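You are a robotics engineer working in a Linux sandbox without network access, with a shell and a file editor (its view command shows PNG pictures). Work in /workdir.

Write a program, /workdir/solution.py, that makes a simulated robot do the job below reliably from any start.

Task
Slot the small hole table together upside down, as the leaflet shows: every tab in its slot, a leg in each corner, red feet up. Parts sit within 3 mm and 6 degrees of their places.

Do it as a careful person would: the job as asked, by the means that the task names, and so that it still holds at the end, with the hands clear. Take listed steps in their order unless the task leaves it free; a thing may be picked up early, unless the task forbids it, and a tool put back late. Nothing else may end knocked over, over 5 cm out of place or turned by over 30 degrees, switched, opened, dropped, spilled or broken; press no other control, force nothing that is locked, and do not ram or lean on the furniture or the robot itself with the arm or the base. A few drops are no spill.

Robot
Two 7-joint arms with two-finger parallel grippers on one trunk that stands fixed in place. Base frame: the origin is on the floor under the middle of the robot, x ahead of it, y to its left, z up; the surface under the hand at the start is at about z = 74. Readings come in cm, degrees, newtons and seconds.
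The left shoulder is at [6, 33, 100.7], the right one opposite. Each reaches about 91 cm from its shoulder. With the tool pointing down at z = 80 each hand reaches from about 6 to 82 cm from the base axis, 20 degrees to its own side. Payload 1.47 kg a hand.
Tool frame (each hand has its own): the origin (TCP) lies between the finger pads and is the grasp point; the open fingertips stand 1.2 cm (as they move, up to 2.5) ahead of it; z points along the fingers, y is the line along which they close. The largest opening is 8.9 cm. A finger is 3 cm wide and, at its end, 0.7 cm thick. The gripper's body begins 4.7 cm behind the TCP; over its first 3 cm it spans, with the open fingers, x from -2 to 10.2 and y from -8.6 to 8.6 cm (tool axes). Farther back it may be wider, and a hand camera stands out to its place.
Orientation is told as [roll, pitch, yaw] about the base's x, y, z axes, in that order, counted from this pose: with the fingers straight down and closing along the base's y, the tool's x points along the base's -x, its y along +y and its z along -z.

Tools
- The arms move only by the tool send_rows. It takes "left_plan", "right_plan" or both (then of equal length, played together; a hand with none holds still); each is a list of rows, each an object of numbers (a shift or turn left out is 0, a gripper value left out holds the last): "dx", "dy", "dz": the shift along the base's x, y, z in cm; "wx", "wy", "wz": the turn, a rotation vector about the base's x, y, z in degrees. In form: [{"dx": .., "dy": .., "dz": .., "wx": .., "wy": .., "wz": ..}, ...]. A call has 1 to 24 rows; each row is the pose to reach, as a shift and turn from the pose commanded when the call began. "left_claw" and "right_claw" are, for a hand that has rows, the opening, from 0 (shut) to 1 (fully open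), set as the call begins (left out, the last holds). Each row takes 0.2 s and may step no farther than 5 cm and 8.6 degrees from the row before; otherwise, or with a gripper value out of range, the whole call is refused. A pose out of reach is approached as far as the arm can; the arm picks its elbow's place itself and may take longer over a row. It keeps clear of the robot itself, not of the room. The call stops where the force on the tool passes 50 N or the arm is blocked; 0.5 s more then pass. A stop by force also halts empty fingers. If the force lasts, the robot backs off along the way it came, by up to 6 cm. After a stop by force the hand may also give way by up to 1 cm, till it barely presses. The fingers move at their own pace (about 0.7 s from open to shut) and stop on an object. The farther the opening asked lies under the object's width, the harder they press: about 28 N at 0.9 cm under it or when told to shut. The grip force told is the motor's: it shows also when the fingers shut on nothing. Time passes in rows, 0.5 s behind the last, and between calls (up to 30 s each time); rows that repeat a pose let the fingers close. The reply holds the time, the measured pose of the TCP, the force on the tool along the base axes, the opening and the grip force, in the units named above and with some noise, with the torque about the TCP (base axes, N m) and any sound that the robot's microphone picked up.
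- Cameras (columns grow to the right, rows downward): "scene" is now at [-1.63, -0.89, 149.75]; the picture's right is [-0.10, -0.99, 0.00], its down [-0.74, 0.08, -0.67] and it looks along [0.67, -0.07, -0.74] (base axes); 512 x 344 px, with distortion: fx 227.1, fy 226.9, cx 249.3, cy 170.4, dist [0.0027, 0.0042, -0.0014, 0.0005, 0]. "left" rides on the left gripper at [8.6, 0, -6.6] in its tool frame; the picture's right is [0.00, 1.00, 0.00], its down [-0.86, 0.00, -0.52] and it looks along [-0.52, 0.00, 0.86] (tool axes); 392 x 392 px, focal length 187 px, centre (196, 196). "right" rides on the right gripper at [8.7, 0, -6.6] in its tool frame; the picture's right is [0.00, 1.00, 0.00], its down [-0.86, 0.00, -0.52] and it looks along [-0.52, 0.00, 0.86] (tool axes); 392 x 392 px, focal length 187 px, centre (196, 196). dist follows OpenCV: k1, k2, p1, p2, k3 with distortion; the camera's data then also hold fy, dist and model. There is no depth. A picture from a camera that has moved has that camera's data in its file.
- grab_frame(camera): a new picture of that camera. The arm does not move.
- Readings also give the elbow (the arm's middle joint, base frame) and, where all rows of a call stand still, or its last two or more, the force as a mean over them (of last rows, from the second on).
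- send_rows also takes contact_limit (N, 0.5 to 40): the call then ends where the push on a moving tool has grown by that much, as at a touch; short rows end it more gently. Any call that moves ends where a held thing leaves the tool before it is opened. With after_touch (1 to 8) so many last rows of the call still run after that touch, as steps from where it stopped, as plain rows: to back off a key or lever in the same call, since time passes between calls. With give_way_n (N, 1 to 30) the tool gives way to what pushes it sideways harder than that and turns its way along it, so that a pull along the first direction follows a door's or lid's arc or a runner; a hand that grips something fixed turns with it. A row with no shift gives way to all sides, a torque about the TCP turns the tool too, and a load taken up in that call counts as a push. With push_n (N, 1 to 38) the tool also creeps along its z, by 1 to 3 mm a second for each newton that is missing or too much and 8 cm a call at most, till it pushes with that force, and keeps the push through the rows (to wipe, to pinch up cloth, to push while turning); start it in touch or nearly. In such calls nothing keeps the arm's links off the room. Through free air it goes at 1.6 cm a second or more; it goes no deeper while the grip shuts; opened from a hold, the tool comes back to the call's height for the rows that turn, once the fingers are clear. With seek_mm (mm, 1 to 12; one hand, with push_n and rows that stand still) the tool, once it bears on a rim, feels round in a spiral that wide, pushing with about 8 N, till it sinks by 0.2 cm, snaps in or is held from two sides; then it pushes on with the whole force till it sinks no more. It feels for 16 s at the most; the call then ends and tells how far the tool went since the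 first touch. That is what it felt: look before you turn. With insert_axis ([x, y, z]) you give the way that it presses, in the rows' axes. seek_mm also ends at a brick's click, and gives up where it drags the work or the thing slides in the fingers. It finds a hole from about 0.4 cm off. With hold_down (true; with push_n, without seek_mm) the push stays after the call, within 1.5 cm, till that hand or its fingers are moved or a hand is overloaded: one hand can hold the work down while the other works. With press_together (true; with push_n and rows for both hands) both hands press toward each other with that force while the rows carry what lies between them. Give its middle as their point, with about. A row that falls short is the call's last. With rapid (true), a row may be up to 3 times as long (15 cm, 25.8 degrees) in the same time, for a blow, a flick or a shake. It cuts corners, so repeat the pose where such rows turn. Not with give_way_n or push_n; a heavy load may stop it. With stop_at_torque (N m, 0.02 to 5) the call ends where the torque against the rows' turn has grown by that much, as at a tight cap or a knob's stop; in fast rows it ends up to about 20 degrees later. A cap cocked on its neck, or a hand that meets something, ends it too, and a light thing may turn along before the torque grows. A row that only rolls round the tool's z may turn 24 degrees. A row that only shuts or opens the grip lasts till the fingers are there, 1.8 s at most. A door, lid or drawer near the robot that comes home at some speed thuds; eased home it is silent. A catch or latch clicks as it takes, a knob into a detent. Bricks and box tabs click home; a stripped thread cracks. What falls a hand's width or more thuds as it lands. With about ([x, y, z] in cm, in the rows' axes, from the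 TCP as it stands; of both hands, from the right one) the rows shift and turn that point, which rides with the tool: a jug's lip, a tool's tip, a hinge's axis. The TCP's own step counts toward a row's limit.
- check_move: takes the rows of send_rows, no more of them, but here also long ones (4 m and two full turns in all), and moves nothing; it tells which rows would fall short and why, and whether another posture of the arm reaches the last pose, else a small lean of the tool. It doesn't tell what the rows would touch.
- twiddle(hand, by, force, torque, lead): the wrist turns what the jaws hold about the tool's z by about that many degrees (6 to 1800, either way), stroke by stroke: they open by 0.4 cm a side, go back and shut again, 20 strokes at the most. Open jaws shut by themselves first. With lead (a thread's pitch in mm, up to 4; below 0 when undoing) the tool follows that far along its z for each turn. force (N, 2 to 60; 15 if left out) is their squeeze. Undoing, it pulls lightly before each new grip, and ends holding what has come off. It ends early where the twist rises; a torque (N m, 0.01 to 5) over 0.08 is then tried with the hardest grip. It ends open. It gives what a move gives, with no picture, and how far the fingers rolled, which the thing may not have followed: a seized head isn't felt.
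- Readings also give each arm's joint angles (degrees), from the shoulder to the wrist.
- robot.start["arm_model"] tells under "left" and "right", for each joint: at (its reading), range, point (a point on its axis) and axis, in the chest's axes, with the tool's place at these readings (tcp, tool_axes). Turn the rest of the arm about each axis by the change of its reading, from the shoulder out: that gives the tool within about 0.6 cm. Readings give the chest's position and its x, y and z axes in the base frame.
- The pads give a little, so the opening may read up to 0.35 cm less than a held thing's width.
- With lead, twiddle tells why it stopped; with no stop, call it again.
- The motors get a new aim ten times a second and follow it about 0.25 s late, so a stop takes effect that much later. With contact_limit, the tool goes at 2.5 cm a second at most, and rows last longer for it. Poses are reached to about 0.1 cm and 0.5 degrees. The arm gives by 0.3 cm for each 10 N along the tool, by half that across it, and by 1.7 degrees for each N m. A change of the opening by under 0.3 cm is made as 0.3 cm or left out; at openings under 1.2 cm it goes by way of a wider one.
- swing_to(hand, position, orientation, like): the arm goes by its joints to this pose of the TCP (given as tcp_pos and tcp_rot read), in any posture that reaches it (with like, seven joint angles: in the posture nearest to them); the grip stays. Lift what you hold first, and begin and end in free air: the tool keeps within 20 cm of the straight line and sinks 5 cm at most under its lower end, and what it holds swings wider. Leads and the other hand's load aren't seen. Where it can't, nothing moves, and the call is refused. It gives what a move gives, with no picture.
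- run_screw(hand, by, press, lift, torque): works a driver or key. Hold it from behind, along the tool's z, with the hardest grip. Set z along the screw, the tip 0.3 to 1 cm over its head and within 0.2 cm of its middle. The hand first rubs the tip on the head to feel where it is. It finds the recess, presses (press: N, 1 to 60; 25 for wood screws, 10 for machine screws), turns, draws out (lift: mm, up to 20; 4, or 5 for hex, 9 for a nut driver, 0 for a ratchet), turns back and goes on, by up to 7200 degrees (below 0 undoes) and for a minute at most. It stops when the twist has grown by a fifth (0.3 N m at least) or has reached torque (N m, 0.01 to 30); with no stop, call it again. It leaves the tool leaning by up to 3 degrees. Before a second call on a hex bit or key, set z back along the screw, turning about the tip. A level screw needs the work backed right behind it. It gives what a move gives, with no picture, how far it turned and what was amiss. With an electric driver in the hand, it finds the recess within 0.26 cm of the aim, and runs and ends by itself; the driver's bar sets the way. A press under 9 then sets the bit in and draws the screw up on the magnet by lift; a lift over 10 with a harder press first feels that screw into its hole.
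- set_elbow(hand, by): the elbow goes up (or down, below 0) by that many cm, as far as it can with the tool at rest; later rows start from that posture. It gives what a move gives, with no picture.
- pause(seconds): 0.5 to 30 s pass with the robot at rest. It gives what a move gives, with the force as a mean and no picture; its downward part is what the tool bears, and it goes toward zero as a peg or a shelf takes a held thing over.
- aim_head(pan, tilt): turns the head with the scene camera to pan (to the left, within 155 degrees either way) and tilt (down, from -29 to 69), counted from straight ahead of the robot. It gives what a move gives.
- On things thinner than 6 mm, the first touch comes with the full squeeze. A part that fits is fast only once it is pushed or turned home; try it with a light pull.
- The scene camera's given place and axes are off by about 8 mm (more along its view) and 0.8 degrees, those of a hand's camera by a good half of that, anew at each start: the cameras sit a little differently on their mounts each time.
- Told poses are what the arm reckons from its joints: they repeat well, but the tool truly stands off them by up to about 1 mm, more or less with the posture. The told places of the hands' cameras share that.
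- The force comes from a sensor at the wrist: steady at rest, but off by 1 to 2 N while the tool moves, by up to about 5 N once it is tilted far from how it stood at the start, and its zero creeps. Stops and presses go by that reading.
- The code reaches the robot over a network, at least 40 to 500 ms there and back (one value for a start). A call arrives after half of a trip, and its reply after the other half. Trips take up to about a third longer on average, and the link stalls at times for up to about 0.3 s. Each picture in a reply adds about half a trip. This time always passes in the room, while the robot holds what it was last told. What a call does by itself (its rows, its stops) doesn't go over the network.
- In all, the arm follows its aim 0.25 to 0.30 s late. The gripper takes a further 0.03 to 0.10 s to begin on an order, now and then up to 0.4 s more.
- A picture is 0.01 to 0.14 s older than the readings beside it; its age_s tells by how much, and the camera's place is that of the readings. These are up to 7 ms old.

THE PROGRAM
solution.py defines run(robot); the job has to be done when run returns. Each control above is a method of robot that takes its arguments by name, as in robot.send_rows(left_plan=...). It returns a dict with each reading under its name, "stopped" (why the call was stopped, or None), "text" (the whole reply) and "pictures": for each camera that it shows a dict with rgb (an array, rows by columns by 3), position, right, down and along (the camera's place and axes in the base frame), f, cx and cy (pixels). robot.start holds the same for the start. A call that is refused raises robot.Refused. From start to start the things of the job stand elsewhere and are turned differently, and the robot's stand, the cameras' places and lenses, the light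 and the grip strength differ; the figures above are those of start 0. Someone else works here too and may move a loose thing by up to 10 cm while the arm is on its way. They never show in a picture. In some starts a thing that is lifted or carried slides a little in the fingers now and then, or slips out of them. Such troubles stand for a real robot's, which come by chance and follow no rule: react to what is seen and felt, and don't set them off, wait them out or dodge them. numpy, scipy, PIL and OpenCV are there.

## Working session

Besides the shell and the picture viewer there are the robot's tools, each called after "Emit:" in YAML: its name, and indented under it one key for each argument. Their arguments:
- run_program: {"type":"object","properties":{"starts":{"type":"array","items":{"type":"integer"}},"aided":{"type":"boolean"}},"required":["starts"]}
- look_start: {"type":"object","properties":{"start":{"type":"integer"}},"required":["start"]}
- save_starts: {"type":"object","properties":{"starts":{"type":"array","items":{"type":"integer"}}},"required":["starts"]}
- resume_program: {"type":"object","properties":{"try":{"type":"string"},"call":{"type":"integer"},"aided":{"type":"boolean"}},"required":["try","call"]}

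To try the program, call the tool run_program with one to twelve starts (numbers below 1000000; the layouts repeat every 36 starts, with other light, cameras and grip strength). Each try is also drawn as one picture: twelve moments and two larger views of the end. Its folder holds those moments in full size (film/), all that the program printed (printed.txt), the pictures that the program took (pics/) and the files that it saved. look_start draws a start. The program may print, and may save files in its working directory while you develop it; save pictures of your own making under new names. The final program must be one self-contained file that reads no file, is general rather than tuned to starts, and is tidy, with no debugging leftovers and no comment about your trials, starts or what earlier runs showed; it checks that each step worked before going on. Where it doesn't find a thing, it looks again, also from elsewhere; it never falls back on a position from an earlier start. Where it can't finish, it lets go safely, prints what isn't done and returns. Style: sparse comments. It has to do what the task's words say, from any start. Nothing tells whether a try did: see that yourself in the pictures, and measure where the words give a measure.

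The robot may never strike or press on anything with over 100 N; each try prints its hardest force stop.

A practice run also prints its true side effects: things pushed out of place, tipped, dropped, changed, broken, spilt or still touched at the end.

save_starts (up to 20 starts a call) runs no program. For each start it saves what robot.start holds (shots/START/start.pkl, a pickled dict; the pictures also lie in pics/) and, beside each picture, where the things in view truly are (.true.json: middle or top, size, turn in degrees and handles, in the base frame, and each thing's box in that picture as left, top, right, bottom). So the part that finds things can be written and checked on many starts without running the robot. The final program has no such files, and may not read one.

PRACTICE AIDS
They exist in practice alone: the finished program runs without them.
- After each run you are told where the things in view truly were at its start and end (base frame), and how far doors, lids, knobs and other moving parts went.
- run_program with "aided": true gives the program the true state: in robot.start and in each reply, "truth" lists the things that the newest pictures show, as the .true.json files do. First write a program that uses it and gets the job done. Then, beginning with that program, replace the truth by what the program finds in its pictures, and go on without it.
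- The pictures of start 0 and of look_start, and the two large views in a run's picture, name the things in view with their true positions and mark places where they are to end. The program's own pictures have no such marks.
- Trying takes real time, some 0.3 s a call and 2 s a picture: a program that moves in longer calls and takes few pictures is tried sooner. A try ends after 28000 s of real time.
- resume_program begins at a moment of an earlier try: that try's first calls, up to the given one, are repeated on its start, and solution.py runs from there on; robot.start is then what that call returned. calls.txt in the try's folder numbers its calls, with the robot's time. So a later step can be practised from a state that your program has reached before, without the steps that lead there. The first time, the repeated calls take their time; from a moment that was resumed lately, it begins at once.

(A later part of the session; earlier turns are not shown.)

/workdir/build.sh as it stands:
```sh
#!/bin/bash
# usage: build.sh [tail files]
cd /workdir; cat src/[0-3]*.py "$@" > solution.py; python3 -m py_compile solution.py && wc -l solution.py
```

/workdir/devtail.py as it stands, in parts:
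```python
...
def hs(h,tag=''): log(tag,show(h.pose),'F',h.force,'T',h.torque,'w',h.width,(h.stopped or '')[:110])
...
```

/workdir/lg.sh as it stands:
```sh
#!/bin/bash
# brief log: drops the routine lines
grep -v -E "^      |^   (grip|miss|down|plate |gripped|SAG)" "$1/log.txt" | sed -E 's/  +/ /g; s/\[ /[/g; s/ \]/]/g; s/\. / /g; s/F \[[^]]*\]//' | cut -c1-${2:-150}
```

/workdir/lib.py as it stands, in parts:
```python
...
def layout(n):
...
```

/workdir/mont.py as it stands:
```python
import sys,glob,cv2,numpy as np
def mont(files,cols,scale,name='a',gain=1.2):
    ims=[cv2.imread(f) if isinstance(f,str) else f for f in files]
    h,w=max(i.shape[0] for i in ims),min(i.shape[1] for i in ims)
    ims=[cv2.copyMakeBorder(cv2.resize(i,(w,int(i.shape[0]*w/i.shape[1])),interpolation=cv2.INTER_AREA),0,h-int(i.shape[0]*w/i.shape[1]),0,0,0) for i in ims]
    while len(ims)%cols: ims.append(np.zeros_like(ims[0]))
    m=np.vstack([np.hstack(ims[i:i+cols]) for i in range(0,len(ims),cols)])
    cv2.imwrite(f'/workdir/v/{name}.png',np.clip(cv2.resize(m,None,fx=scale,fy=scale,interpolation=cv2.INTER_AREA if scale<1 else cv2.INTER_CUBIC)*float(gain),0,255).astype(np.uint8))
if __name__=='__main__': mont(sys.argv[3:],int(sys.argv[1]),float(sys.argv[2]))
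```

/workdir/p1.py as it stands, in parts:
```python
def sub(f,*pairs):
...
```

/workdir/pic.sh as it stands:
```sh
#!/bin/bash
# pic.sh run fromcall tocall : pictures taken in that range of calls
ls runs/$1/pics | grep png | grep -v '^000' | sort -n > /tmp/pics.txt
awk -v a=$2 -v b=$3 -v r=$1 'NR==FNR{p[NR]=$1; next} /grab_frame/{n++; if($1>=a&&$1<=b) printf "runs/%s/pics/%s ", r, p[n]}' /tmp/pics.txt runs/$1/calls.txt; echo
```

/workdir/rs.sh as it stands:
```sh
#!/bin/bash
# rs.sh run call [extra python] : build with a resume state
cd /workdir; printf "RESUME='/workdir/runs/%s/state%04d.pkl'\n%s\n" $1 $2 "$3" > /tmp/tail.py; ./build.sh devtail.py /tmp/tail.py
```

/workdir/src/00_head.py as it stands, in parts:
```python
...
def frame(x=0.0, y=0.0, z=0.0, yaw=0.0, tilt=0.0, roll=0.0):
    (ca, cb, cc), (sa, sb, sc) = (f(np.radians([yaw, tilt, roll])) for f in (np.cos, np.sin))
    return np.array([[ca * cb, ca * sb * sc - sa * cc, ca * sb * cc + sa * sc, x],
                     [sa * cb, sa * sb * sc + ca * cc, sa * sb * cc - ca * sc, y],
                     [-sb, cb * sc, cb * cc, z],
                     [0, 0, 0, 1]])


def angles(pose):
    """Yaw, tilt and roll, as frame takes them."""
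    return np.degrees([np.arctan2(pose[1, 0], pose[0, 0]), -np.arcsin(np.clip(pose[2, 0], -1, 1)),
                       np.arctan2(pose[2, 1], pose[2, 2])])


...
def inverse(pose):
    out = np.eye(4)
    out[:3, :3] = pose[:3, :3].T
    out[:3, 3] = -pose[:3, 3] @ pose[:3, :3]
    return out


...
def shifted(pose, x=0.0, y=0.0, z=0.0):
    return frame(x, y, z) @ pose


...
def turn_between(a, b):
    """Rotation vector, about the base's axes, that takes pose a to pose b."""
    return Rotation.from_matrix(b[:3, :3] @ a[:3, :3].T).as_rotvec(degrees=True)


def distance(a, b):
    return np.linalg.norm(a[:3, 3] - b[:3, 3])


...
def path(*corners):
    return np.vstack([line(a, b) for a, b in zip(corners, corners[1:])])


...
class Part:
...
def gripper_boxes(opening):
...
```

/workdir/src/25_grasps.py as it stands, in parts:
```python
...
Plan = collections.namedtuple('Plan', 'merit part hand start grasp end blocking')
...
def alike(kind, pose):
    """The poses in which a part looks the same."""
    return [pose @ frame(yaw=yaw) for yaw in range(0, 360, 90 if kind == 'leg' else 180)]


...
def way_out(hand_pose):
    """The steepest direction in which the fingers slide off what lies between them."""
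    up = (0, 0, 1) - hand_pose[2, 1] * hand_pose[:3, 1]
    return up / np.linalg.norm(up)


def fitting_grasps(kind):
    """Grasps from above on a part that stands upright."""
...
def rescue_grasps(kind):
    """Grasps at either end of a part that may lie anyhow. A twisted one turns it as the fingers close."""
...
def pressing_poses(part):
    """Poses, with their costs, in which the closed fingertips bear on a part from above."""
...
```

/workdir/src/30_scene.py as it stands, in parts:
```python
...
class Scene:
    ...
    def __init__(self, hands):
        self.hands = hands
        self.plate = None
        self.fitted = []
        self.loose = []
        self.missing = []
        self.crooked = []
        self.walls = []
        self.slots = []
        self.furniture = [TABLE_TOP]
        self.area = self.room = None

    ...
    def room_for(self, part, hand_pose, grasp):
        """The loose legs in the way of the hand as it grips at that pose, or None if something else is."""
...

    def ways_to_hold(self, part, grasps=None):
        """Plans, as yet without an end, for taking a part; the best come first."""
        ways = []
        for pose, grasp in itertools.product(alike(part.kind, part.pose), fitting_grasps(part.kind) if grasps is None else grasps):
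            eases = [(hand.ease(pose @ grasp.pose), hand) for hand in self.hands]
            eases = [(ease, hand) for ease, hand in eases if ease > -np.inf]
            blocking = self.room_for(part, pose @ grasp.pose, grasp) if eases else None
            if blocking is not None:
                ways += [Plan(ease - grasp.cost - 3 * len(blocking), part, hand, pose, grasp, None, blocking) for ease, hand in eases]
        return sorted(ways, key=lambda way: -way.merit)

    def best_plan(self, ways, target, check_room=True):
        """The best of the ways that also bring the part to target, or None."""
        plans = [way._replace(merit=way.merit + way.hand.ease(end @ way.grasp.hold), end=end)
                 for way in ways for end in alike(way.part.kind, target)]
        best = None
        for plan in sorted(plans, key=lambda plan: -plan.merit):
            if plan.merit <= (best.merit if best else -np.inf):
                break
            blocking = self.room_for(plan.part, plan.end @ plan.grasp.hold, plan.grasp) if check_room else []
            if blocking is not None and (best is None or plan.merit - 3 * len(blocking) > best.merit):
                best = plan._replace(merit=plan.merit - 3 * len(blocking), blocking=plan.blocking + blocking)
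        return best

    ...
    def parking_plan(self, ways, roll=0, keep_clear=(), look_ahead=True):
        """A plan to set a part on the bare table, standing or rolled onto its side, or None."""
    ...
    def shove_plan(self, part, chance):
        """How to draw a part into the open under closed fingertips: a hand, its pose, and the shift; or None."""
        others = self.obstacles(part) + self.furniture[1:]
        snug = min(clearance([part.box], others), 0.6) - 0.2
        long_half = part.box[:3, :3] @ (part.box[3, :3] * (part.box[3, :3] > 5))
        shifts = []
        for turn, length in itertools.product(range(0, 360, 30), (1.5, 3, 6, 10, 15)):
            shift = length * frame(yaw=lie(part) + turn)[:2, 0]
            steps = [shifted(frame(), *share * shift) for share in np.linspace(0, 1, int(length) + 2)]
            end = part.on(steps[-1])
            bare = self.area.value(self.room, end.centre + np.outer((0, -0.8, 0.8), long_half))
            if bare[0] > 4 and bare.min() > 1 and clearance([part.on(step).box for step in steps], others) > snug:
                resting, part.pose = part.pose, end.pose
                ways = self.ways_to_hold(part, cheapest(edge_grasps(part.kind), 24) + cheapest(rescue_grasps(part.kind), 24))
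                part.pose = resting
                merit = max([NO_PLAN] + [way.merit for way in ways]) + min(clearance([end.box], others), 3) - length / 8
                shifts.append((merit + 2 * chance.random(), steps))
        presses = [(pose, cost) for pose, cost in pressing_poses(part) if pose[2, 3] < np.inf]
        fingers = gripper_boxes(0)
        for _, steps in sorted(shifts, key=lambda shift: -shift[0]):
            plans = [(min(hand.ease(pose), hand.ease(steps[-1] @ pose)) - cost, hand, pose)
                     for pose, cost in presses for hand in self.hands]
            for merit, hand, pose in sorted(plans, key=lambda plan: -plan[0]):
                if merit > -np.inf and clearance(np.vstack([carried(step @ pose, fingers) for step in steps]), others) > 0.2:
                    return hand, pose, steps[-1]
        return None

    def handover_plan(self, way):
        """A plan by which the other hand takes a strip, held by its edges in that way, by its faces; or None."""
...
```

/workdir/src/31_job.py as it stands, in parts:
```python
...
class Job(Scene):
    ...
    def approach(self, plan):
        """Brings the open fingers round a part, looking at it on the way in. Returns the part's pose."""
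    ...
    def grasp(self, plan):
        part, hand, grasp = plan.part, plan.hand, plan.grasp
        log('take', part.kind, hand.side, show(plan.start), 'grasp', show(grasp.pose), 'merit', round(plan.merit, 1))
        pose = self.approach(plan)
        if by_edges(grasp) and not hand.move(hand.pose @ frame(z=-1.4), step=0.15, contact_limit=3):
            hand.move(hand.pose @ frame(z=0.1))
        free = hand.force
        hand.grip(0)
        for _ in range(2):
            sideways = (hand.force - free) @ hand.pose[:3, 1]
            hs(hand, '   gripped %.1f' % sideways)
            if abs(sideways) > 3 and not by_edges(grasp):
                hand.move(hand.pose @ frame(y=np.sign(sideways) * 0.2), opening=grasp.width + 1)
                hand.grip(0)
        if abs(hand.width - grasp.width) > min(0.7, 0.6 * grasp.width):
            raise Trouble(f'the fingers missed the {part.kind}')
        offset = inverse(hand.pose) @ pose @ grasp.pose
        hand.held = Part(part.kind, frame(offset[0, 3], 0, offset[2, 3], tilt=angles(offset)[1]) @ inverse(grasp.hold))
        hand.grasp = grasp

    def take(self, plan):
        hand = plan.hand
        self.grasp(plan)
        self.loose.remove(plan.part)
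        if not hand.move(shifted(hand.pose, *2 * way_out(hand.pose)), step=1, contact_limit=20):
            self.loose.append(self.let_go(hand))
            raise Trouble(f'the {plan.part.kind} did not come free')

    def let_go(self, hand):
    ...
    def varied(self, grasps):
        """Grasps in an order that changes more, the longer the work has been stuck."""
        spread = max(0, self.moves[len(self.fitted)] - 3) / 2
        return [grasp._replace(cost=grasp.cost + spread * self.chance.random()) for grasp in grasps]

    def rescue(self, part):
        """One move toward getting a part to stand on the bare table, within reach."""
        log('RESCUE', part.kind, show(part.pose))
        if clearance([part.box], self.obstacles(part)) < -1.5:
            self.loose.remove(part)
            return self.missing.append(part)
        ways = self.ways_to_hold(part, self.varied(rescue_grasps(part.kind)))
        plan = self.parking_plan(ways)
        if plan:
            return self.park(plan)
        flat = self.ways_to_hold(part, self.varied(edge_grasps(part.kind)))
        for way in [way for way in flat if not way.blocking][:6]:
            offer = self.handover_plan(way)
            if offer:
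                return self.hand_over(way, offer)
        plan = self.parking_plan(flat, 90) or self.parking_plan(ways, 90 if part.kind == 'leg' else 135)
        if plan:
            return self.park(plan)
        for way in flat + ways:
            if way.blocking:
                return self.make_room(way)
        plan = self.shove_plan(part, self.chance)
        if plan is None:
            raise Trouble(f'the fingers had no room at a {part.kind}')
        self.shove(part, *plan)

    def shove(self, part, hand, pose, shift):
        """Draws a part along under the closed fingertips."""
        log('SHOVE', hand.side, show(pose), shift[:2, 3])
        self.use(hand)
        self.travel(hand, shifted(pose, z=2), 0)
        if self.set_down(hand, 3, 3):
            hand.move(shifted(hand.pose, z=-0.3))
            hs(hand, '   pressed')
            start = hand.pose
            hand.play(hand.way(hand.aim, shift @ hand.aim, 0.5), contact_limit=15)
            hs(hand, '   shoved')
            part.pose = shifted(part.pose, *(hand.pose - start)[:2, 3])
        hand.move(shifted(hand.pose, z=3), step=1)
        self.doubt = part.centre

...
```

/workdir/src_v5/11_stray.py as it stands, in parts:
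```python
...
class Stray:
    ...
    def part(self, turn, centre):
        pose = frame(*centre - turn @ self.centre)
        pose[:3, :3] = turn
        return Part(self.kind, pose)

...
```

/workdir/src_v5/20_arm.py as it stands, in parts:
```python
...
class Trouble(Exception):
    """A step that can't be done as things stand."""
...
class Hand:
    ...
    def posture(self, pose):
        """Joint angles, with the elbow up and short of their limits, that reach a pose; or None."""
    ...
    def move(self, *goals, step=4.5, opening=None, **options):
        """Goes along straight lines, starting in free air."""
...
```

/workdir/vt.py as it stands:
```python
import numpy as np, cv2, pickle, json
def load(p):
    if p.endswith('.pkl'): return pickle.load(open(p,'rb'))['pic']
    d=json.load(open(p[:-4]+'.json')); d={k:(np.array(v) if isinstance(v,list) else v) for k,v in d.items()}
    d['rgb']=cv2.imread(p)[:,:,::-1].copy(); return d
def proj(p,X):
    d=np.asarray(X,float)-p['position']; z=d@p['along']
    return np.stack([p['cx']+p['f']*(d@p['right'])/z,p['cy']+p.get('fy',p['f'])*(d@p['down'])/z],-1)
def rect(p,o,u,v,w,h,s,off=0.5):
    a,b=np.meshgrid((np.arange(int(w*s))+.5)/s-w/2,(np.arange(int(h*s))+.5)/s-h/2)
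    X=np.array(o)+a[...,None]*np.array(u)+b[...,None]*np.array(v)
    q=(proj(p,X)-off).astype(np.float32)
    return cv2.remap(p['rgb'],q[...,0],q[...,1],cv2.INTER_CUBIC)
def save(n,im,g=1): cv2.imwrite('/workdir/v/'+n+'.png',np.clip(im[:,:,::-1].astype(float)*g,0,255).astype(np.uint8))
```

```bash
cd /workdir && python3 - <<'E'
from p1 import sub
sub('31_job.py',
("        ways = self.ways_to_hold(part, self.varied(rescue_grasps(part.kind)))","    def shove(self"),
'''        ways, flat = (self.ways_to_hold(part, self.varied(grasps(part.kind))) for grasps in (rescue_grasps, edge_grasps))
        moves = [(way.merit - 4, self.make_room, way) for way in flat + ways if way.blocking]
        for way in [way for way in flat if not way.blocking][:6]:
            offer = self.handover_plan(way)
            if offer:
                moves.append((way.merit - 3, self.hand_over, way, offer))
                break
        for options, roll, detour in ((ways, 0, 0), (flat, 90, 7), (ways, 90 if part.kind == 'leg' else 135, 6)):
            if options and all(move[0] < options[0].merit - detour for move in moves):
                plan = self.parking_plan(options, roll)
                moves += [(plan.merit - detour, self.park, plan)] if plan else []
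        shoving = -8 - self.moves[len(self.fitted)]
        if all(move[0] < shoving for move in moves):
            plan = self.shove_plan(part, self.chance)
            moves += [(shoving, self.shove, part, *plan)] if plan else []
        if not moves:
            raise Trouble(f'the fingers had no room at a {part.kind}')
        _, move, *arguments = max(moves, key=lambda move: move[0])
        move(*arguments)

''',
"""        pose = self.approach(plan)
""","""        self.failed.append(plan.start @ grasp.pose)
        pose = self.approach(plan)
""",
("        if abs(hand.width - grasp.width) > min(0.7","    def take(self"),
'''        offset = inverse(hand.pose) @ pose @ grasp.pose
        if hand.width > grasp.width + 0.1 and not np.allclose(grasp.pose, grasp.hold):
            # The part needs room to turn into line with the fingers.
            hand.move(shifted(hand.pose, *1.2 * way_out(hand.pose)), step=0.4)
            hs(hand, '   eased')
        if abs(hand.width - grasp.width) > min(0.7, 0.6 * grasp.width):
            raise Trouble(f'the fingers missed the {part.kind}')
        self.failed.pop()
        hand.held = Part(part.kind, frame(offset[0, 3], 0, offset[2, 3], tilt=angles(offset)[1]) @ inverse(grasp.hold))
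        hand.grasp = grasp

''')
sub('30_scene.py',"        self.slots = []\n","        self.slots = []\n        self.failed = []\n",
("    def ways_to_hold(self","    def best_plan"),'''    def ways_to_hold(self, part, grasps=None):
        """Plans, as yet without an end, for taking a part; the best come first."""
        ways = []
        grasps = fitting_grasps(part.kind) if grasps is None else grasps
        for pose, grasp in itertools.product(alike(part.kind, part.pose), grasps):
            at = pose @ grasp.pose
            eases = {hand: hand.ease(at) for hand in self.hands}
            blocking = self.room_for(part, at, grasp) if max(eases.values()) > -np.inf else None
            if blocking is not None:
                failures = sum(distance(at, other) < 1.3 and np.linalg.norm(turn_between(at, other)) < 14
                               for other in self.failed)
                ways += [Plan(ease - grasp.cost - 3 * (len(blocking) + failures), part, hand, pose, grasp, None, blocking)
                         for hand, ease in eases.items() if ease > -np.inf]
        return sorted(ways, key=lambda way: -way.merit)

''',
"""        presses = [(pose, cost) for pose, cost in pressing_poses(part) if pose[2, 3] < np.inf]
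        fingers = gripper_boxes(0)
""","""        presses, fingers = pressing_poses(part), gripper_boxes(0)
""")
E
./rs.sh 030_start41 508
```

```text
2108 solution.py
```

Emit:
resume_program:
  try: "030_start41"
  call: 508

```text
start 41: the program ran to its end; ended at 1197 s after 244 calls; force stops 0; side effects: none; picture: runs/032_start41/film.png
truly, at the start (base frame, cm): slotted hole plate middle [58.2, 4.4, 74.3], turned -100.0 degrees; long rib middle [62.0, 32.6, 76.9], turned 0.0 degrees; long apron middle [62.0, 29.2, 76.9], turned 0.0 degrees; long rib middle [62.0, 25.8, 76.9], turned 0.0 degrees; long apron middle [62.0, 22.4, 76.9], turned 0.0 degrees; cross rib middle [62.0, -13.4, 76.9], turned 0.0 degrees; short apron middle [62.0, -16.8, 76.9], turned 0.0 degrees; cross rib middle [62.0, -20.2, 76.9], turned 0.0 degrees; short apron middle [62.0, -23.6, 76.9], turned 0.0 degrees; square tube leg middle [54.4, -29.9, 79.5], turned 66.0 degrees; square tube leg middle [64.3, -29.0, 79.5], turned 61.0 degrees; square tube leg middle [44.1, 26.4, 79.5], turned 51.0 degrees; square tube leg middle [48.9, -14.5, 79.5], turned -178.0 degrees
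truly, at the end (base frame, cm): slotted hole plate middle [58.2, 4.4, 74.3], turned -100.0 degrees; long rib middle [63.1, 3.5, 76.6], turned -101.0 degrees; long apron middle [67.5, 2.8, 76.6], turned -100.0 degrees; long rib middle [53.3, 5.4, 76.6], turned -100.0 degrees; long apron middle [48.8, 6.2, 76.6], turned -100.0 degrees; cross rib middle [59.5, 11.8, 76.6], turned -10.0 degrees; short apron middle [56.0, -7.4, 76.6], turned -10.0 degrees; cross rib middle [56.8, -2.9, 76.6], turned -10.0 degrees; short apron middle [60.3, 16.3, 76.6], turned 170.0 degrees; square tube leg middle [63.5, -6.4, 80.1], turned 80.0 degrees; square tube leg middle [49.2, -3.8, 80.1], turned 80.0 degrees; square tube leg middle [52.8, 15.4, 80.1], turned -100.0 degrees; square tube leg middle [67.1, 12.8, 80.1], turned 169.0 degrees; blue hose middle [48.5, 54.6, 74.5]; knurled nut middle [52.6, -53.0, 74.8], turned -90.0 degrees; knurled nut middle [52.6, -60.0, 74.8], turned -90.0 degrees
The table is assembled.
```

```bash
cd /workdir && cat > brief.sh <<'E'
#!/bin/bash
./lg.sh runs/$1 ${2:-140} | grep -v -E "seen \[|review|check|miss \[|grip \[|plate \[|CHECK.*True 0.[4-9].* -?[012]$|CHECK.*False 0.[01]|^mount|missing \[\]|^long rib \[" | sed -E 's/ -0 0\.\]/]/g; s/ merit 0.0$//; s/grasp \[0 0 -0.6 0 25 0.\]//; s/grasp \[0 0 -1.4 0 15 0.\]//; s/\.[0-9]+//g' | awk '/^== call/{c=$3; next} {if(c){printf "%s:",c; c=""} print}' | tr -s ' ' | tr '\n' '|' | fold -w 4000; echo
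E
chmod +x brief.sh; ./brief.sh 032_start41; grep -E "eased" runs/032_start41/log.txt
```

```text
508:RESCUE short apron [59 -13 76 168 -2 -64]|SHOVE right [59 -11 78 168] [-1 0]| pressed [59 -11 78 168 0 0] T [-0 0 -0] w 0 | shoved [58 -10 78 168 0 0] T [-0 0 -0] w 0 | CHECK short apron True 0 -9| FOUND ('short apron', array([58, -13, 76, 167, -0, -58]), 0, 0)|526:RESCUE short apron [58 -13 76 167 -0 -58]|park at [42 10 79 -90]|take short apron right [58 -13 76 167 -0 -58] grasp [0 -0 1 0 -0 25.] merit -4| eased [58 -14 79 168 0 -33] T [0 -0 0] w 0 |547:STRAIGHTEN short apron 18|571:take short apron left [42 10 79 90 -0 -0] | FITTED short apron|608:take leg left [44 26 84 -129] | FITTED leg|640:take leg right [44 -27 84 90] | FITTED leg|672:take leg left [44 -19 84 89] | FITTED leg|704:take leg right [38 -37 85 -90] | FITTED leg|736:DONE|
   eased [ 58.77 -14.24  79.34 168.1    0.2  -33.5 ] F [0.3 1.1 2.7] T [ 0.13 -0.07  0.09] w 0.4 
```

```bash
cd /workdir && ./build.sh devtail.py
```

```text
2106 solution.py
```

Emit:
run_program:
  starts: [62,75,77,84]

```text
start 62: the program ran to its end; ended at 1024 s after 644 calls; force stops 0; side effects: none; picture: runs/033_start62/film.png
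truly, at the start (base frame, cm): slotted hole plate middle [67.3, 6.2, 74.3], turned -85.0 degrees; long rib middle [67.0, 32.6, 76.9], turned 0.0 degrees; long apron middle [67.0, 29.2, 76.9], turned 0.0 degrees; long rib middle [67.0, 25.8, 76.9], turned 0.0 degrees; long apron middle [67.0, 22.4, 76.9], turned 0.0 degrees; cross rib middle [67.0, -13.4, 76.9], turned 0.0 degrees; short apron middle [67.0, -16.8, 76.9], turned 0.0 degrees; cross rib middle [67.0, -20.2, 76.9], turned 0.0 degrees; short apron middle [67.0, -23.6, 76.9], turned 0.0 degrees; square tube leg middle [51.7, -9.8, 79.5], turned 164.0 degrees; square tube leg middle [59.5, -31.8, 79.5], turned -22.0 degrees; square tube leg middle [49.2, 6.5, 79.5], turned -49.0 degrees; square tube leg middle [49.6, -20.7, 79.5], turned -59.0 degrees
truly, at the end (base frame, cm): slotted hole plate middle [62.2, 6.6, 74.3], turned -85.0 degrees; long rib middle [57.2, 6.1, 76.6], turned -85.0 degrees; long apron middle [71.6, 7.6, 76.6], turned -85.0 degrees; long rib middle [67.1, 7.1, 76.6], turned -85.0 degrees; long apron middle [52.7, 5.7, 76.6], turned -85.0 degrees; cross rib middle [62.9, -0.9, 76.6], turned 6.0 degrees; short apron middle [61.0, 18.6, 76.6], turned 5.0 degrees; cross rib middle [61.5, 14.1, 76.6], turned 5.0 degrees; short apron middle [63.3, -5.3, 76.6], turned 5.0 degrees; square tube leg middle [55.8, -3.8, 80.1], turned 6.0 degrees; square tube leg middle [54.0, 15.7, 80.1], turned 5.0 degrees; square tube leg middle [68.5, 17.0, 80.1], turned -84.0 degrees; square tube leg middle [70.3, -2.4, 80.1], turned 6.0 degrees; blue hose middle [53.5, 54.6, 74.5]; knurled nut middle [57.6, -53.0, 74.8], turned -90.0 degrees; knurled nut middle [57.6, -60.0, 74.8], turned -90.0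 degrees
Setback: a leg slipped out of the fingers
Setback: it found no way there; nothing moved
Setback: it found no way there; nothing moved
The table is assembled.

start 75: the program ran to its end; ended at 822 s after 543 calls; force stops 0; side effects: none; picture: runs/033_start75/film.png
truly, at the start (base frame, cm): slotted hole plate middle [61.8, 2.0, 74.3], turned -178.0 degrees; long rib middle [62.0, 32.6, 76.9], turned 0.0 degrees; long apron middle [62.0, 29.2, 76.9], turned 0.0 degrees; long rib middle [62.0, 25.8, 76.9], turned 0.0 degrees; long apron middle [62.0, 22.4, 76.9], turned 0.0 degrees; cross rib middle [62.0, -13.4, 76.9], turned 0.0 degrees; short apron middle [62.0, -16.8, 76.9], turned 0.0 degrees; cross rib middle [62.0, -20.2, 76.9], turned 0.0 degrees; short apron middle [62.0, -23.6, 76.9], turned 0.0 degrees; square tube leg middle [59.9, -29.2, 79.5], turned 135.0 degrees; square tube leg middle [41.7, -29.6, 79.5], turned 104.0 degrees; square tube leg middle [47.3, -13.4, 79.5], turned 7.0 degrees; square tube leg middle [43.9, -22.8, 79.5], turned 7.0 degrees
truly, at the end (base frame, cm): slotted hole plate middle [61.8, 2.0, 74.3], turned -178.0 degrees; long rib middle [62.0, -3.0, 76.6], turned 2.0 degrees; long apron middle [61.5, 11.5, 76.6], turned 2.0 degrees; long rib middle [61.6, 7.0, 76.6], turned 2.0 degrees; long apron middle [62.1, -7.5, 76.6], turned 2.0 degrees; cross rib middle [69.3, 2.2, 76.6], turned -88.0 degrees; short apron middle [73.8, 2.4, 76.6], turned -88.0 degrees; cross rib middle [54.3, 1.7, 76.6], turned 92.0 degrees; short apron middle [49.8, 1.6, 76.6], turned 92.0 degrees; square tube leg middle [51.7, 8.9, 80.1], turned -179.0 degrees; square tube leg middle [52.2, -5.6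, 80.1], turned 92.0 degrees; square tube leg middle [71.3, 9.6, 80.1], turned 92.0 degrees; square tube leg middle [71.7, -4.9, 80.1], turned 92.0 degrees; blue hose middle [48.5, 54.6, 74.5]; knurled nut middle [52.6, -53.0, 74.8], turned -90.0 degrees; knurled nut middle [52.6, -60.0, 74.8], turned -90.0 degrees
Setback: a leg slipped out of the fingers
The table is assembled.

start 77: the program ran to its end; ended at 942 s after 604 calls; force stops 0; side effects: none; picture: runs/033_start77/film.png
truly, at the start (base frame, cm): slotted hole plate middle [58.2, 4.4, 74.3], turned -100.0 degrees; long rib middle [62.0, 32.6, 76.9], turned 0.0 degrees; long apron middle [62.0, 29.2, 76.9], turned 0.0 degrees; long rib middle [62.0, 25.8, 76.9], turned 0.0 degrees; long apron middle [62.0, 22.4, 76.9], turned 0.0 degrees; cross rib middle [62.0, -13.4, 76.9], turned 0.0 degrees; short apron middle [62.0, -16.8, 76.9], turned 0.0 degrees; cross rib middle [62.0, -20.2, 76.9], turned 0.0 degrees; short apron middle [62.0, -23.6, 76.9], turned 0.0 degrees; square tube leg middle [54.4, -29.9, 79.5], turned 66.0 degrees; square tube leg middle [64.3, -29.0, 79.5], turned 61.0 degrees; square tube leg middle [44.1, 26.4, 79.5], turned 51.0 degrees; square tube leg middle [48.9, -14.5, 79.5], turned -178.0 degrees; knurled nut middle [52.6, -53.0, 74.8], turned -90.0 degrees; pipe flange middle [60.4, -52.0, 74.9], turned -90.0 degrees; stop peg middle [68.6, -52.5, 77.5], turned -90.0 degrees
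truly, at the end (base frame, cm): slotted hole plate middle [58.2, 4.4, 74.3], turned -100.0 degrees; long rib middle [53.3, 5.4, 76.6], turned -101.0 degrees; long apron middle [48.8, 6.1, 76.6], turned -101.0 degrees; long rib middle [63.1, 3.5, 76.6], turned -100.0 degrees; long apron middle [67.6, 2.7, 76.6], turned -100.0 degrees; cross rib middle [59.6, 11.8, 76.6], turned -11.0 degrees; short apron middle [60.4, 16.3, 76.6], turned -11.0 degrees; cross rib middle [56.9, -3.0, 76.6], turned -11.0 degrees; short apron middle [56.0, -7.4, 76.6], turned -11.0 degrees; square tube leg middle [63.6, -6.6, 80.1], turned 79.0 degrees; square tube leg middle [49.3, -3.8, 80.1], turned 79.0 degrees; square tube leg middle [52.9, 15.4, 80.1], turned -100.0 degrees; square tube leg middle [67.1, 12.6, 80.1], turned 170.0 degrees; blue hose middle [48.5, 54.6, 74.5]; knurled nut middle [52.6, -53.0, 74.8], turned -90.0 degrees; knurled nut middle [52.6, -60.0, 74.8], turned -90.0 degrees
Setback: a long rib slipped out of the fingers
The table is assembled.

start 84: the program ran to its end; ended at 1129 s after 683 calls; force stops 0; side effects: none; picture: runs/033_start84/film.png
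truly, at the start (base frame, cm): slotted hole plate middle [65.1, 2.5, 74.3], turned -92.0 degrees; long rib middle [62.0, 32.6, 76.9], turned 0.0 degrees; long apron middle [62.0, 29.2, 76.9], turned 0.0 degrees; long rib middle [62.0, 25.8, 76.9], turned 0.0 degrees; long apron middle [62.0, 22.4, 76.9], turned 0.0 degrees; cross rib middle [62.0, -13.4, 76.9], turned 0.0 degrees; short apron middle [62.0, -16.8, 76.9], turned 0.0 degrees; cross rib middle [62.0, -20.2, 76.9], turned 0.0 degrees; short apron middle [62.0, -23.6, 76.9], turned 0.0 degrees; square tube leg middle [45.2, -13.6, 79.5], turned 123.0 degrees; square tube leg middle [59.0, -30.0, 79.5], turned 106.0 degrees; square tube leg middle [49.7, 4.8, 79.5], turned 76.0 degrees; square tube leg middle [44.9, -2.3, 79.5], turned -29.0 degrees; blue plug middle [59.7, 49.3, 74.8], turned -90.0 degrees; blue hose middle [48.5, 54.6, 74.5]
truly, at the end (base frame, cm): slotted hole plate middle [65.1, 2.5, 74.3], turned -92.0 degrees; long rib middle [60.1, 2.8, 76.6], turned -92.0 degrees; long apron middle [74.6, 2.2, 76.6], turned 88.0 degrees; long rib middle [70.1, 2.3, 76.6], turned -92.0 degrees; long apron middle [55.6, 2.9, 76.6], turned -92.0 degrees; cross rib middle [65.3, 10.0, 76.6], turned -2.0 degrees; short apron middle [65.5, 14.6, 76.6], turned -2.0 degrees; cross rib middle [64.7, -5.0, 76.6], turned -2.0 degrees; short apron middle [64.6, -9.5, 76.6], turned -2.0 degrees; square tube leg middle [72.7, 11.9, 80.1], turned -92.0 degrees; square tube leg middle [71.9, -7.5, 80.1], turned 87.0 degrees; square tube leg middle [58.2, 12.6, 80.1], turned -2.0 degrees; square tube leg middle [57.4, -6.9, 80.1], turned -2.0 degrees; blue hose middle [48.5, 54.6, 74.5]; knurled nut middle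 [52.6, -53.0, 74.8], turned -90.0 degrees; knurled nut middle [52.6, -60.0, 74.8], turned -90.0 degrees
Setback: a long apron slipped out of the fingers
Setback: a long apron slipped out of the fingers
Setback: the leg was no longer there
Setback: the leg was no longer there
Setback: the hand could not get to where it was going
The table is assembled.
```

```bash
cd /workdir; for s in 62 75 77 84; do echo "== $s"; ./brief.sh 033_start$s | sed -E 's/[0-9]+:take (long rib|cross rib|long apron|short apron|leg) (left|right) \[[^]]*\] ?\| FITTED [a-z ]+\|/./g'; done
```

```text
== 62
47:park at [47 -31 85 90]|take leg right [51 -9 84 165] |63:park at [53 40 85 135]|take leg left [49 6 84 131] |.117:drag to [61 6 74 94]|take long rib left [62 5 79 94] | dragged [57 6 78 94 24 -0] T [0 -0 0] w 0 |133:take long rib left [67 25 79 179] | PLATE SEARCHED [62 6 74 95]| PLATE SEARCHED [62 6 74 95]| FITTED long rib|....333:take short apron right [67 -23 79 -179] grasp [-1 0 -0 0 15 0.] merit -1| FITTED short apron|374:take short apron right [67 -16 79 -180] merit -0| FITTED short apron|.444:take leg left [49 -20 84 122] |TROUBLE a leg slipped out of the fingers| FOUND ('leg', array([56, -32 , 76, -152, 0 , -90.]), 0, 0)| FOUND ('leg', array([47, -33, 84, -119, 0 , -0.]), 0, 0)|468:RESCUE leg [56 -32 76 -152 0 -90.]|park at [45 -15 76 -90 -90 45.]|take leg right [56 -32 76 -155 -90 -87] grasp [0 0 -8 0 -75 180.] merit -1| SWING to [51 -21 90 135 -13 -0.] joints [40 60 -68 71 -126 -94 175] from [51 -22 90 161 -13 0] T [-0.| STAGES 6 [41 59 -68 72 -126 -94 175] [-19 4 29 100 8 83 53] [11, 18, 25, 27, 16, 14]|TROUBLE it found no way there; nothing moved| SWING to [72 -32 100 180 30 0.] joints [11 63 -66 29 -103 -71 173] from [74 -28 99 164 32 -18] T [-0| STAGES 6 [12 64 -74 30 -96 -73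 172] [-28 17 33 93 -16 41 10] [31, 33, 34, 37, 33, 22]|TROUBLE it found no way there; nothing moved|500:park at [53 -23 76 90 -90 45.]| FOUND ('leg', array([53, -23, 76, -123, -90 , -101]), 0, 0)|516:RESCUE leg [53 -23 76 -123 -90 -101]|park at [51 -19 85 135]|take leg right [53 -23 76 -123 -90 -101] grasp [0 0 -3 0 75 0.] merit -2|...628:DONE|
== 75
...158:park at [51 -42 85 90]|take leg right [59 -29 84 135] |....332:take short apron left [61 -16 79 179] grasp [0 0 -0 0 35 0.] merit -2| FITTED short apron|..440:take leg left [41 -29 84 102] |TROUBLE a leg slipped out of the fingers| CHECK leg False -0 0| FOUND ('leg', array([45, -14, 84, 99, -0 , -0.]), 0, 0)|..528:DONE|
== 77
.83:take long rib left [62 25 79 -179] |TROUBLE a long rib slipped out of the fingers| CHECK long rib False 0 -11| FOUND ('long rib', array([62, 3, 79, 83, 0 , -0.]), 0, 0)|110:RESCUE long rib [62 3 79 83 0 -0.]|park at [52 42 79 180]|take long rib left [62 3 79 83 0 -0.] merit -0| SWING to [62 3 85 83 25 0] joints [18 69 0 26 -155 -79 98] from [58 4 86 83 24 0.] T [-0 0 -0.|..207:park at [44 -27 85 90]|take leg right [64 -29 85 151] |...345:take short apron right [61 -16 79 179] merit -0| FITTED short apron|387:park at [80 -27 85 180]|take leg right [54 -30 85 154] grasp [0 0 -1 0 30 0.] merit -1|403:park at [44 -19 85 90]|take leg left [48 -14 84 91] |....556:take leg right [80 -27 85 180] grasp [0 0 -1 0 30 0.] merit -1| PLATE SEARCHED [58 4 74 79]| FITTED leg|588:DONE|
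== 84
.84:take long rib left [61 25 79 179] merit -0| FITTED long rib|..199:take long apron right [61 22 79 179] grasp [2 0 -0 0 45 0.] merit -2|TROUBLE a long apron slipped out of the fingers| FOUND ('long apron', array([61, 27 , 76, 5, 0 , -90.]), 0, 1)|226:RESCUE long apron [61 27 76 5 0 -90.]|hand over at [52 0 94 -120 0 -45.]|take long apron left [61 27 76 5 0 -90.] grasp [-2 -2 -2 165 -3 -101] merit -5|take long apron right [52 -0 93 -119 0 -49] grasp [2 0 -0 0 15 0.] merit 0|256:park at [43 26 79 -90]|264:take long apron right [43 26 79 -90] grasp [2 0 -0 0 45 0.] merit -2| FITTED long apron|302:take long apron left [62 29 79 -179 -0 -0] grasp [0 0 -0 0 35 0.] merit -3|TROUBLE a long apron slipped out of the fingers| FOUND ('long apron', array([63, 18, 75, 151, -4, -102]), 0, 0)|330:RESCUE long apron [63 18 75 151 -4 -102]|hand over at [52 0 94 -165 0 -45.]|take long apron left [63 18 75 151 -4 -102] grasp [0 -2 -2 0 -0 90.]|take long apron right [52 -0 93 -165 -0 -45] grasp [4 0 -0 0 30 0.] merit -0| FITTED long apron|379:take short apron left [61 -16 79 -179] merit -0| FITTED short apron|419:park at [45 -35 85 135]|take leg right [58 -29 85 105] |TROUBLE the leg was no longer there|440:park at [45 -35 85 135]|take leg right [58 -29 84 -163] |.493:take leg left [49 4 84 75] |TROUBLE the leg was no longer there|...607:take leg right [45 -35 85 135] | SHORT of [71 -6 90 177 14 0.] joints [-115 -82 80 69 86 86 -4] at [71 -6 90 177 14 0] T [-0 |TROUBLE the hand could not get to where it was going|632:park at [47 -5 85 135]|. CHECK leg True 0 0|667:DONE|
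```

```bash
cd /workdir && awk '/== call 468/,/== call 516/' runs/033_start62/log.txt | grep -v -E "review|check|plate" | cut -c1-260; echo; awk '/== call 419/,/== call 440/' runs/033_start84/log.txt | grep -v -E "check|plate" | cut -c1-200;  awk '/== call 493/,/FITTED/' runs/033_start84/log.txt | grep -v -E "check|plate" | cut -c1-200 | head -14; awk '/== call 607/,/== call 632/' runs/033_start84/log.txt | grep -v -E "check|review" | cut -c1-420
```

```text
== call 468
RESCUE leg [  56.39  -32.5    76.06 -152.88    0.    -90.  ]
park at [ 45.52 -15.9   76.   -90.   -90.    45.  ]
take leg right [  56.39  -32.5    76.06 -155.32  -90.    -87.56] grasp [  0.9   0.   -8.    0.  -75.  180. ] merit -1.2
   seen [-0.   -0.01 -0.11  0.97 -1.05 -0.19] 0.77 47
   seen [0.01 0.01 0.02 0.43 1.25 0.03] 0.7 42
   gripped 1.3 [ 52.75 -25.24  77.12 -63.2  -13.7    0.9 ] F [ 1.8 -0.3  3. ] T [ 0.1   0.18 -0.02] w 4.0 
   gripped 1.3 [ 52.75 -25.24  77.12 -63.2  -13.7    0.9 ] F [ 1.8 -0.3  3. ] T [ 0.1   0.18 -0.02] w 4.0 
   SWING to [ 51.19 -21.57  90.1  135.   -13.5   -0.  ] joints [  40.4   60.9  -68.    71.6 -126.1  -94.4  175.7] from [ 51.38 -22.26  90.02 161.8  -13.5    0.2 ] F [ 0.3 -0.1 -2.3] T [-0.03 -0.02  0.  ] w 4.0 
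   STAGES 6 [  41.1   59.4  -68.5   72.8 -126.5  -94.4  175.1] [-19.77   4.31  29.56 100.93   8.93  83.18  53.32] [11, 18, 25, 27, 16, 14]
TROUBLE it found no way there; nothing moved
   SWING to [ 72.54 -32.08 100.   180.    30.     0.  ] joints [  11.7   63.2  -66.2   29.6 -103.7  -71.3  173.3] from [ 74.66 -28.21  99.94 164.3   32.2  -18.4 ] F [-0.2  0.9 -2.1] T [-0.11  0.   -0.08] w 4.0 
   STAGES 6 [ 12.9  64.5 -74.3  30.6 -96.  -73.6 172.4] [-28.47  17.84  33.86  93.97 -16.05  41.71  10.75] [31, 33, 34, 37, 33, 22]
TROUBLE it found no way there; nothing moved
== call 500
park at [ 53.3  -23.68  76.    90.   -90.    45.  ]
   down [ 47.62 -18.02  78.01 -44.9  -13.7    0.3 ] F [ 0.   0.  -1.9] T [ 0.01  0.08 -0.04] w 4.0 stopped in row 23 (right hand): the force on the tool changed by as much as was asked; the commanded pose now 
   FOUND ('leg', array([  53.48,  -23.71,   76.11, -123.85,  -90.  , -101.33]), 0.69, 0.53)
== call 516

== call 419
park at [ 45.   -35.46  85.   135.    -0.     0.  ]
take leg right [ 58.96 -29.98  85.   105.55  -0.     0.  ] grasp [ 0.   0.  -1.4  0.  15.   0. ] merit 0.0
   seen [ 0.01  0.    0.    0.49 -0.    0.  ] 0.75 54
   seen [-0.03  0.   -0.    0.74 -0.    0.  ] 0.0 49
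TROUBLE the leg was no longer there
   review short apron [-0.01  0.02  0.03  0.01 -0.   -0.03] 0.82 594
   review leg [-0.01  0.01 -0.02  0.91 -0.    0.  ] 0.56 185
== call 440
== call 493
take leg left [49.7   4.75 84.96 75.73 -0.    0.  ] grasp [ 0.   0.  -1.4  0.  15.   0. ] merit 0.0
   seen [-0.03 -0.1   0.    0.69 -0.    0.  ] 0.79 57
   seen [-0.01  0.01  0.   -0.27 -0.    0.  ] 0.0 63
TROUBLE the leg was no longer there
   review leg [-0.04  0.04 -0.04 -0.96 -0.    0.  ] 0.76 249
   review leg [-0.01 -0.04 -0.03  0.97 -0.    0.  ] 0.85 195
   review leg [-0.05 -0.05 -0.05 -0.21 -0.    0.  ] 0.68 219
== call 514
take leg left [ 49.74   4.66  84.93 165.46  -0.     0.  ] grasp [ 0.   0.  -1.4  0.  15.   0. ] merit 0.0
   seen [ 0.04 -0.02  0.    1.15 -0.    0.  ] 0.72 52
   seen [ 0.03 -0.01  0.01 -0.4  -0.    0.  ] 0.65 47
   gripped 0.6 [ 49.62   4.76  83.51 166.6   14.9    0.6 ] F [ 0.  -0.9  0.6] T [ 0.06 -0.05  0.01] w 4.0 
   gripped 0.6 [ 49.62   4.76  83.51 166.6   14.9    0.6 ] F [ 0.  -0.9  0.6] T [ 0.06 -0.05  0.01] w 4.0 
== call 607
take leg right [ 45.   -35.46  85.   135.    -0.     0.  ] grasp [ 0.   0.  -1.4  0.  15.   0. ] merit 0.0
   seen [-0.12 -0.01 -0.   -0.54 -0.    0.  ] 0.64 46
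   seen [-0.01  0.03 -0.    1.86 -0.    0.  ] 0.62 45
   gripped -0.3 [ 45.1  -35.57  83.58 134.6   14.8   -0.1 ] F [-0.3  0.4 -0.6] T [-0.04 -0.08  0.  ] w 4.0 
   gripped -0.3 [ 45.1  -35.57  83.58 134.6   14.8   -0.1 ] F [-0.3  0.4 -0.6] T [-0.04 -0.08  0.  ] w 4.0 
   SHORT of [ 71.01  -6.58  90.28 177.56  14.8    0.  ] joints [-115.9  -82.4   80.7   69.5   86.8   86.5   -4.1] at [ 71.03  -6.54  90.76 177.8   14.9    0.4 ] F [-1.1  0.6  3.5] T [-0.05  0.1  -0.01] w 4.0 
TROUBLE the hand could not get to where it was going
   plate [64.97  2.54 74.63 87.69] 0.67 2212
   CHECK short apron True 0.41 0
== call 632
```

```bash
cd /workdir && python3 mont.py 4 0.85 $(./pic.sh 033_start84 420 427) $(./pic.sh 033_start84 494 501) $(./pic.sh 033_start84 608 624 | cut -d' ' -f1-4); ./pic.sh 033_start84 420 427; sed -n '612,620p' runs/033_start84/calls.txt; grep -E "grip \[|SAG" runs/033_start84/log.txt | tail -12
```

```text
runs/033_start84/pics/473_right.png 
612 1007.3 s grab_frame
613 1010.9 s send_rows
614 1012.1 s pause
615 1012.4 s grab_frame
616 1014.4 s send_rows
617 1016.9 s send_rows
618 1018.3 s send_rows
619 1021.1 s send_rows
620 1022.6 s send_rows
   grip [-0.13 -0.02  0.04  0.16  0.22 -0.27] 0.82 59
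   SAG 0.0
   grip [ 0.   -0.03  0.02  0.02 -0.03 -0.16] 0.92 66
   grip [ 0.04  0.04  0.06  0.1   0.34 -0.08] 0.69 50
   SAG 0.01
   grip [-0.03  0.01  0.01 -0.03 -0.03  0.03] 0.64 46
   grip [-0.04 -0.02  0.04  0.25  0.26 -0.03] 0.86 62
   SAG -0.02
   grip [-0.01 -0.   -0.01  0.14 -0.15 -0.08] 0.92 66
   grip [ 0.08 -0.03  0.01  0.02  0.32 -0.09] 0.5 36
   SAG -0.02
   grip [ 0.    0.01 -0.05  0.19 -0.07 -0.2 ] 0.57 41
```

View /workdir/v/a.png

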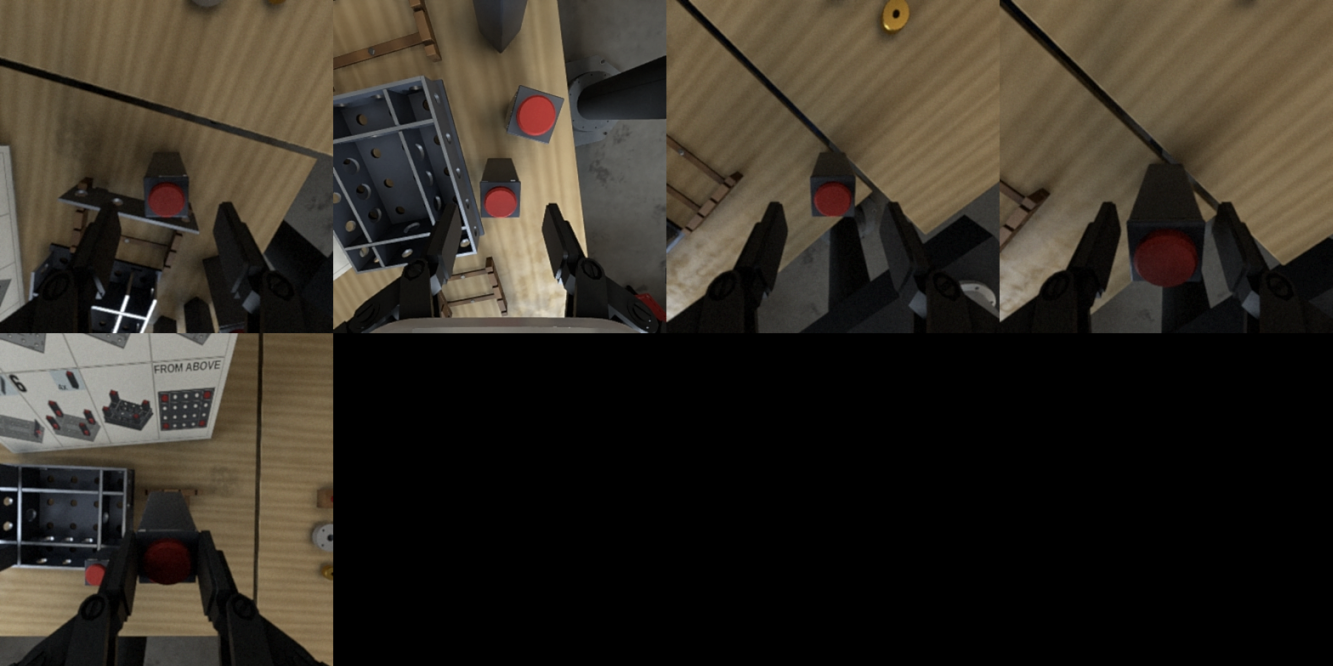

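```bash
cd /workdir && A=$(./pic.sh 033_start84 428 431); B=$(./pic.sh 033_start84 502 505); echo $A $B; python3 - $A $B <<'E'
import sys,cv2,numpy as np
for f in sys.argv[1:]:
    im=cv2.GaussianBlur(cv2.imread(f)[...,::-1].astype(np.float32),(0,0),.8); p=im[255:285,182:210].reshape(-1,3); r=(p[:,0]-p[:,1:].max(1))/(p.sum(1)+30); print(f,np.median(p,0),np.percentile(r,[10,50,90]).round(2))
E
python3 - <<'E'
import sys; sys.path.insert(0,'/workdir')
import cv2,numpy as np,glob
for f in glob.glob('/workdir/runs/033_start*/pics/0[2-3]0_*.png')[:6]+glob.glob('/workdir/runs/030_start98/pics/0[1-3]?_left.png')[:2]:
    im=cv2.GaussianBlur(cv2.imread(f)[...,::-1].astype(np.float32),(0,0),.8); p=im.reshape(-1,3); r=(p[:,0]-p[:,1:].max(1))/(p.sum(1)+30); print(f[-28:],np.percentile(r,[50,90,97,99]).round(2))
E
```

```text
runs/033_start84/pics/476_right.png runs/033_start84/pics/553_left.png
runs/033_start84/pics/476_right.png [25.065348 14.755577 12.171214] [-0.03  0.24  0.39]
runs/033_start84/pics/553_left.png [40.38213  26.967415 27.289232] [-0.05  0.25  0.38]
33_start62/pics/020_left.png [0.01 0.04 0.05 0.06]
33_start84/pics/030_left.png [0.01 0.05 0.06 0.12]
33_start84/pics/020_left.png [0.   0.05 0.05 0.06]
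33_start77/pics/020_left.png [0.02 0.06 0.07 0.08]
33_start75/pics/020_left.png [0.03 0.07 0.07 0.08]
30_start98/pics/025_left.png [0.06 0.07 0.08 0.08]
30_start98/pics/030_left.png [0.03 0.07 0.08 0.13]
```

```bash
cd /workdir && sed -n '476,500p' runs/033_start62/calls.txt | tr '\n' ';'; echo; grep -c . runs/033_start62/calls.txt; grep -h -E "STAGES|UNWIND|SWING" runs/03[0-3]*/log.txt | cut -c1-220; python3 - <<'E'
from lib import *
J=layout(0)
for h in J.hands: print(h.side,h.limits, h.posture(h.home))
E
```

```text
476 758.0 s send_rows;477 759.7 s send_rows;478 761.5 s send_rows;479 765.8 s send_rows;480 766.6 s send_rows;481 768.5 s swing_to;482 770.2 s swing_to;483 772.3 s send_rows;484 773.2 s send_rows;485 775.6 s swing_to;486 777.0 s swing_to;487 781.5 s send_rows;488 781.6 s grab_frame;489 784.0 s send_rows;490 784.2 s grab_frame;491 785.8 s send_rows;492 785.9 s grab_frame;493 788.3 s send_rows;494 788.5 s grab_frame;495 790.9 s send_rows;496 791.1 s grab_frame;497 796.6 s send_rows;498 802.0 s send_rows;499 803.1 s send_rows;500 804.8 s send_rows;
640
   UNWIND left [ -86.9   26.    90.7   85.2  154.1  -94.7 -158.2]
   SWING to [ 51.19 -21.57  90.1  135.   -13.5   -0.  ] joints [  40.4   60.9  -68.    71.6 -126.1  -94.4  175.7] from [ 51.38 -22.26  90.02 161.8  -13.5    0.2 ] F [ 0.3 -0.1 -2.3] T [-0.03 -0.02  0.  ] w 4.0 
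   STAGES 6 [  41.1   59.4  -68.5   72.8 -126.5  -94.4  175.1] [-19.77   4.31  29.56 100.93   8.93  83.18  53.32] [11, 18, 25, 27, 16, 14]
   SWING to [ 72.54 -32.08 100.   180.    30.     0.  ] joints [  11.7   63.2  -66.2   29.6 -103.7  -71.3  173.3] from [ 74.66 -28.21  99.94 164.3   32.2  -18.4 ] F [-0.2  0.9 -2.1] T [-0.11  0.   -0.08] w 4.0 
   STAGES 6 [ 12.9  64.5 -74.3  30.6 -96.  -73.6 172.4] [-28.47  17.84  33.86  93.97 -16.05  41.71  10.75] [31, 33, 34, 37, 33, 22]
   SWING to [62.14  3.69 85.   83.39 25.    0.05] joints [  18.4   69.9    0.7   26.4 -155.8  -79.2   98.3] from [58.35  4.11 86.9  83.4  24.9   0.  ] F [ 0.2  0.2 -0.7] T [-0.04  0.01 -0.02] w 2.24 
left [[-175. -116. -175.   -3. -175.  -95. -175.]
 [ 175.  118.  175.  181.  175.  178.  175.]] [-56.71 -25.95  23.4  114.27   9.94  89.82 -15.52]
right [[-175. -116. -175.   -3. -175.  -95. -175.]
 [ 175.  118.  175.  181.  175.  178.  175.]] [-56.75 -25.83  23.45 114.13   9.9   89.86 -15.41]
```

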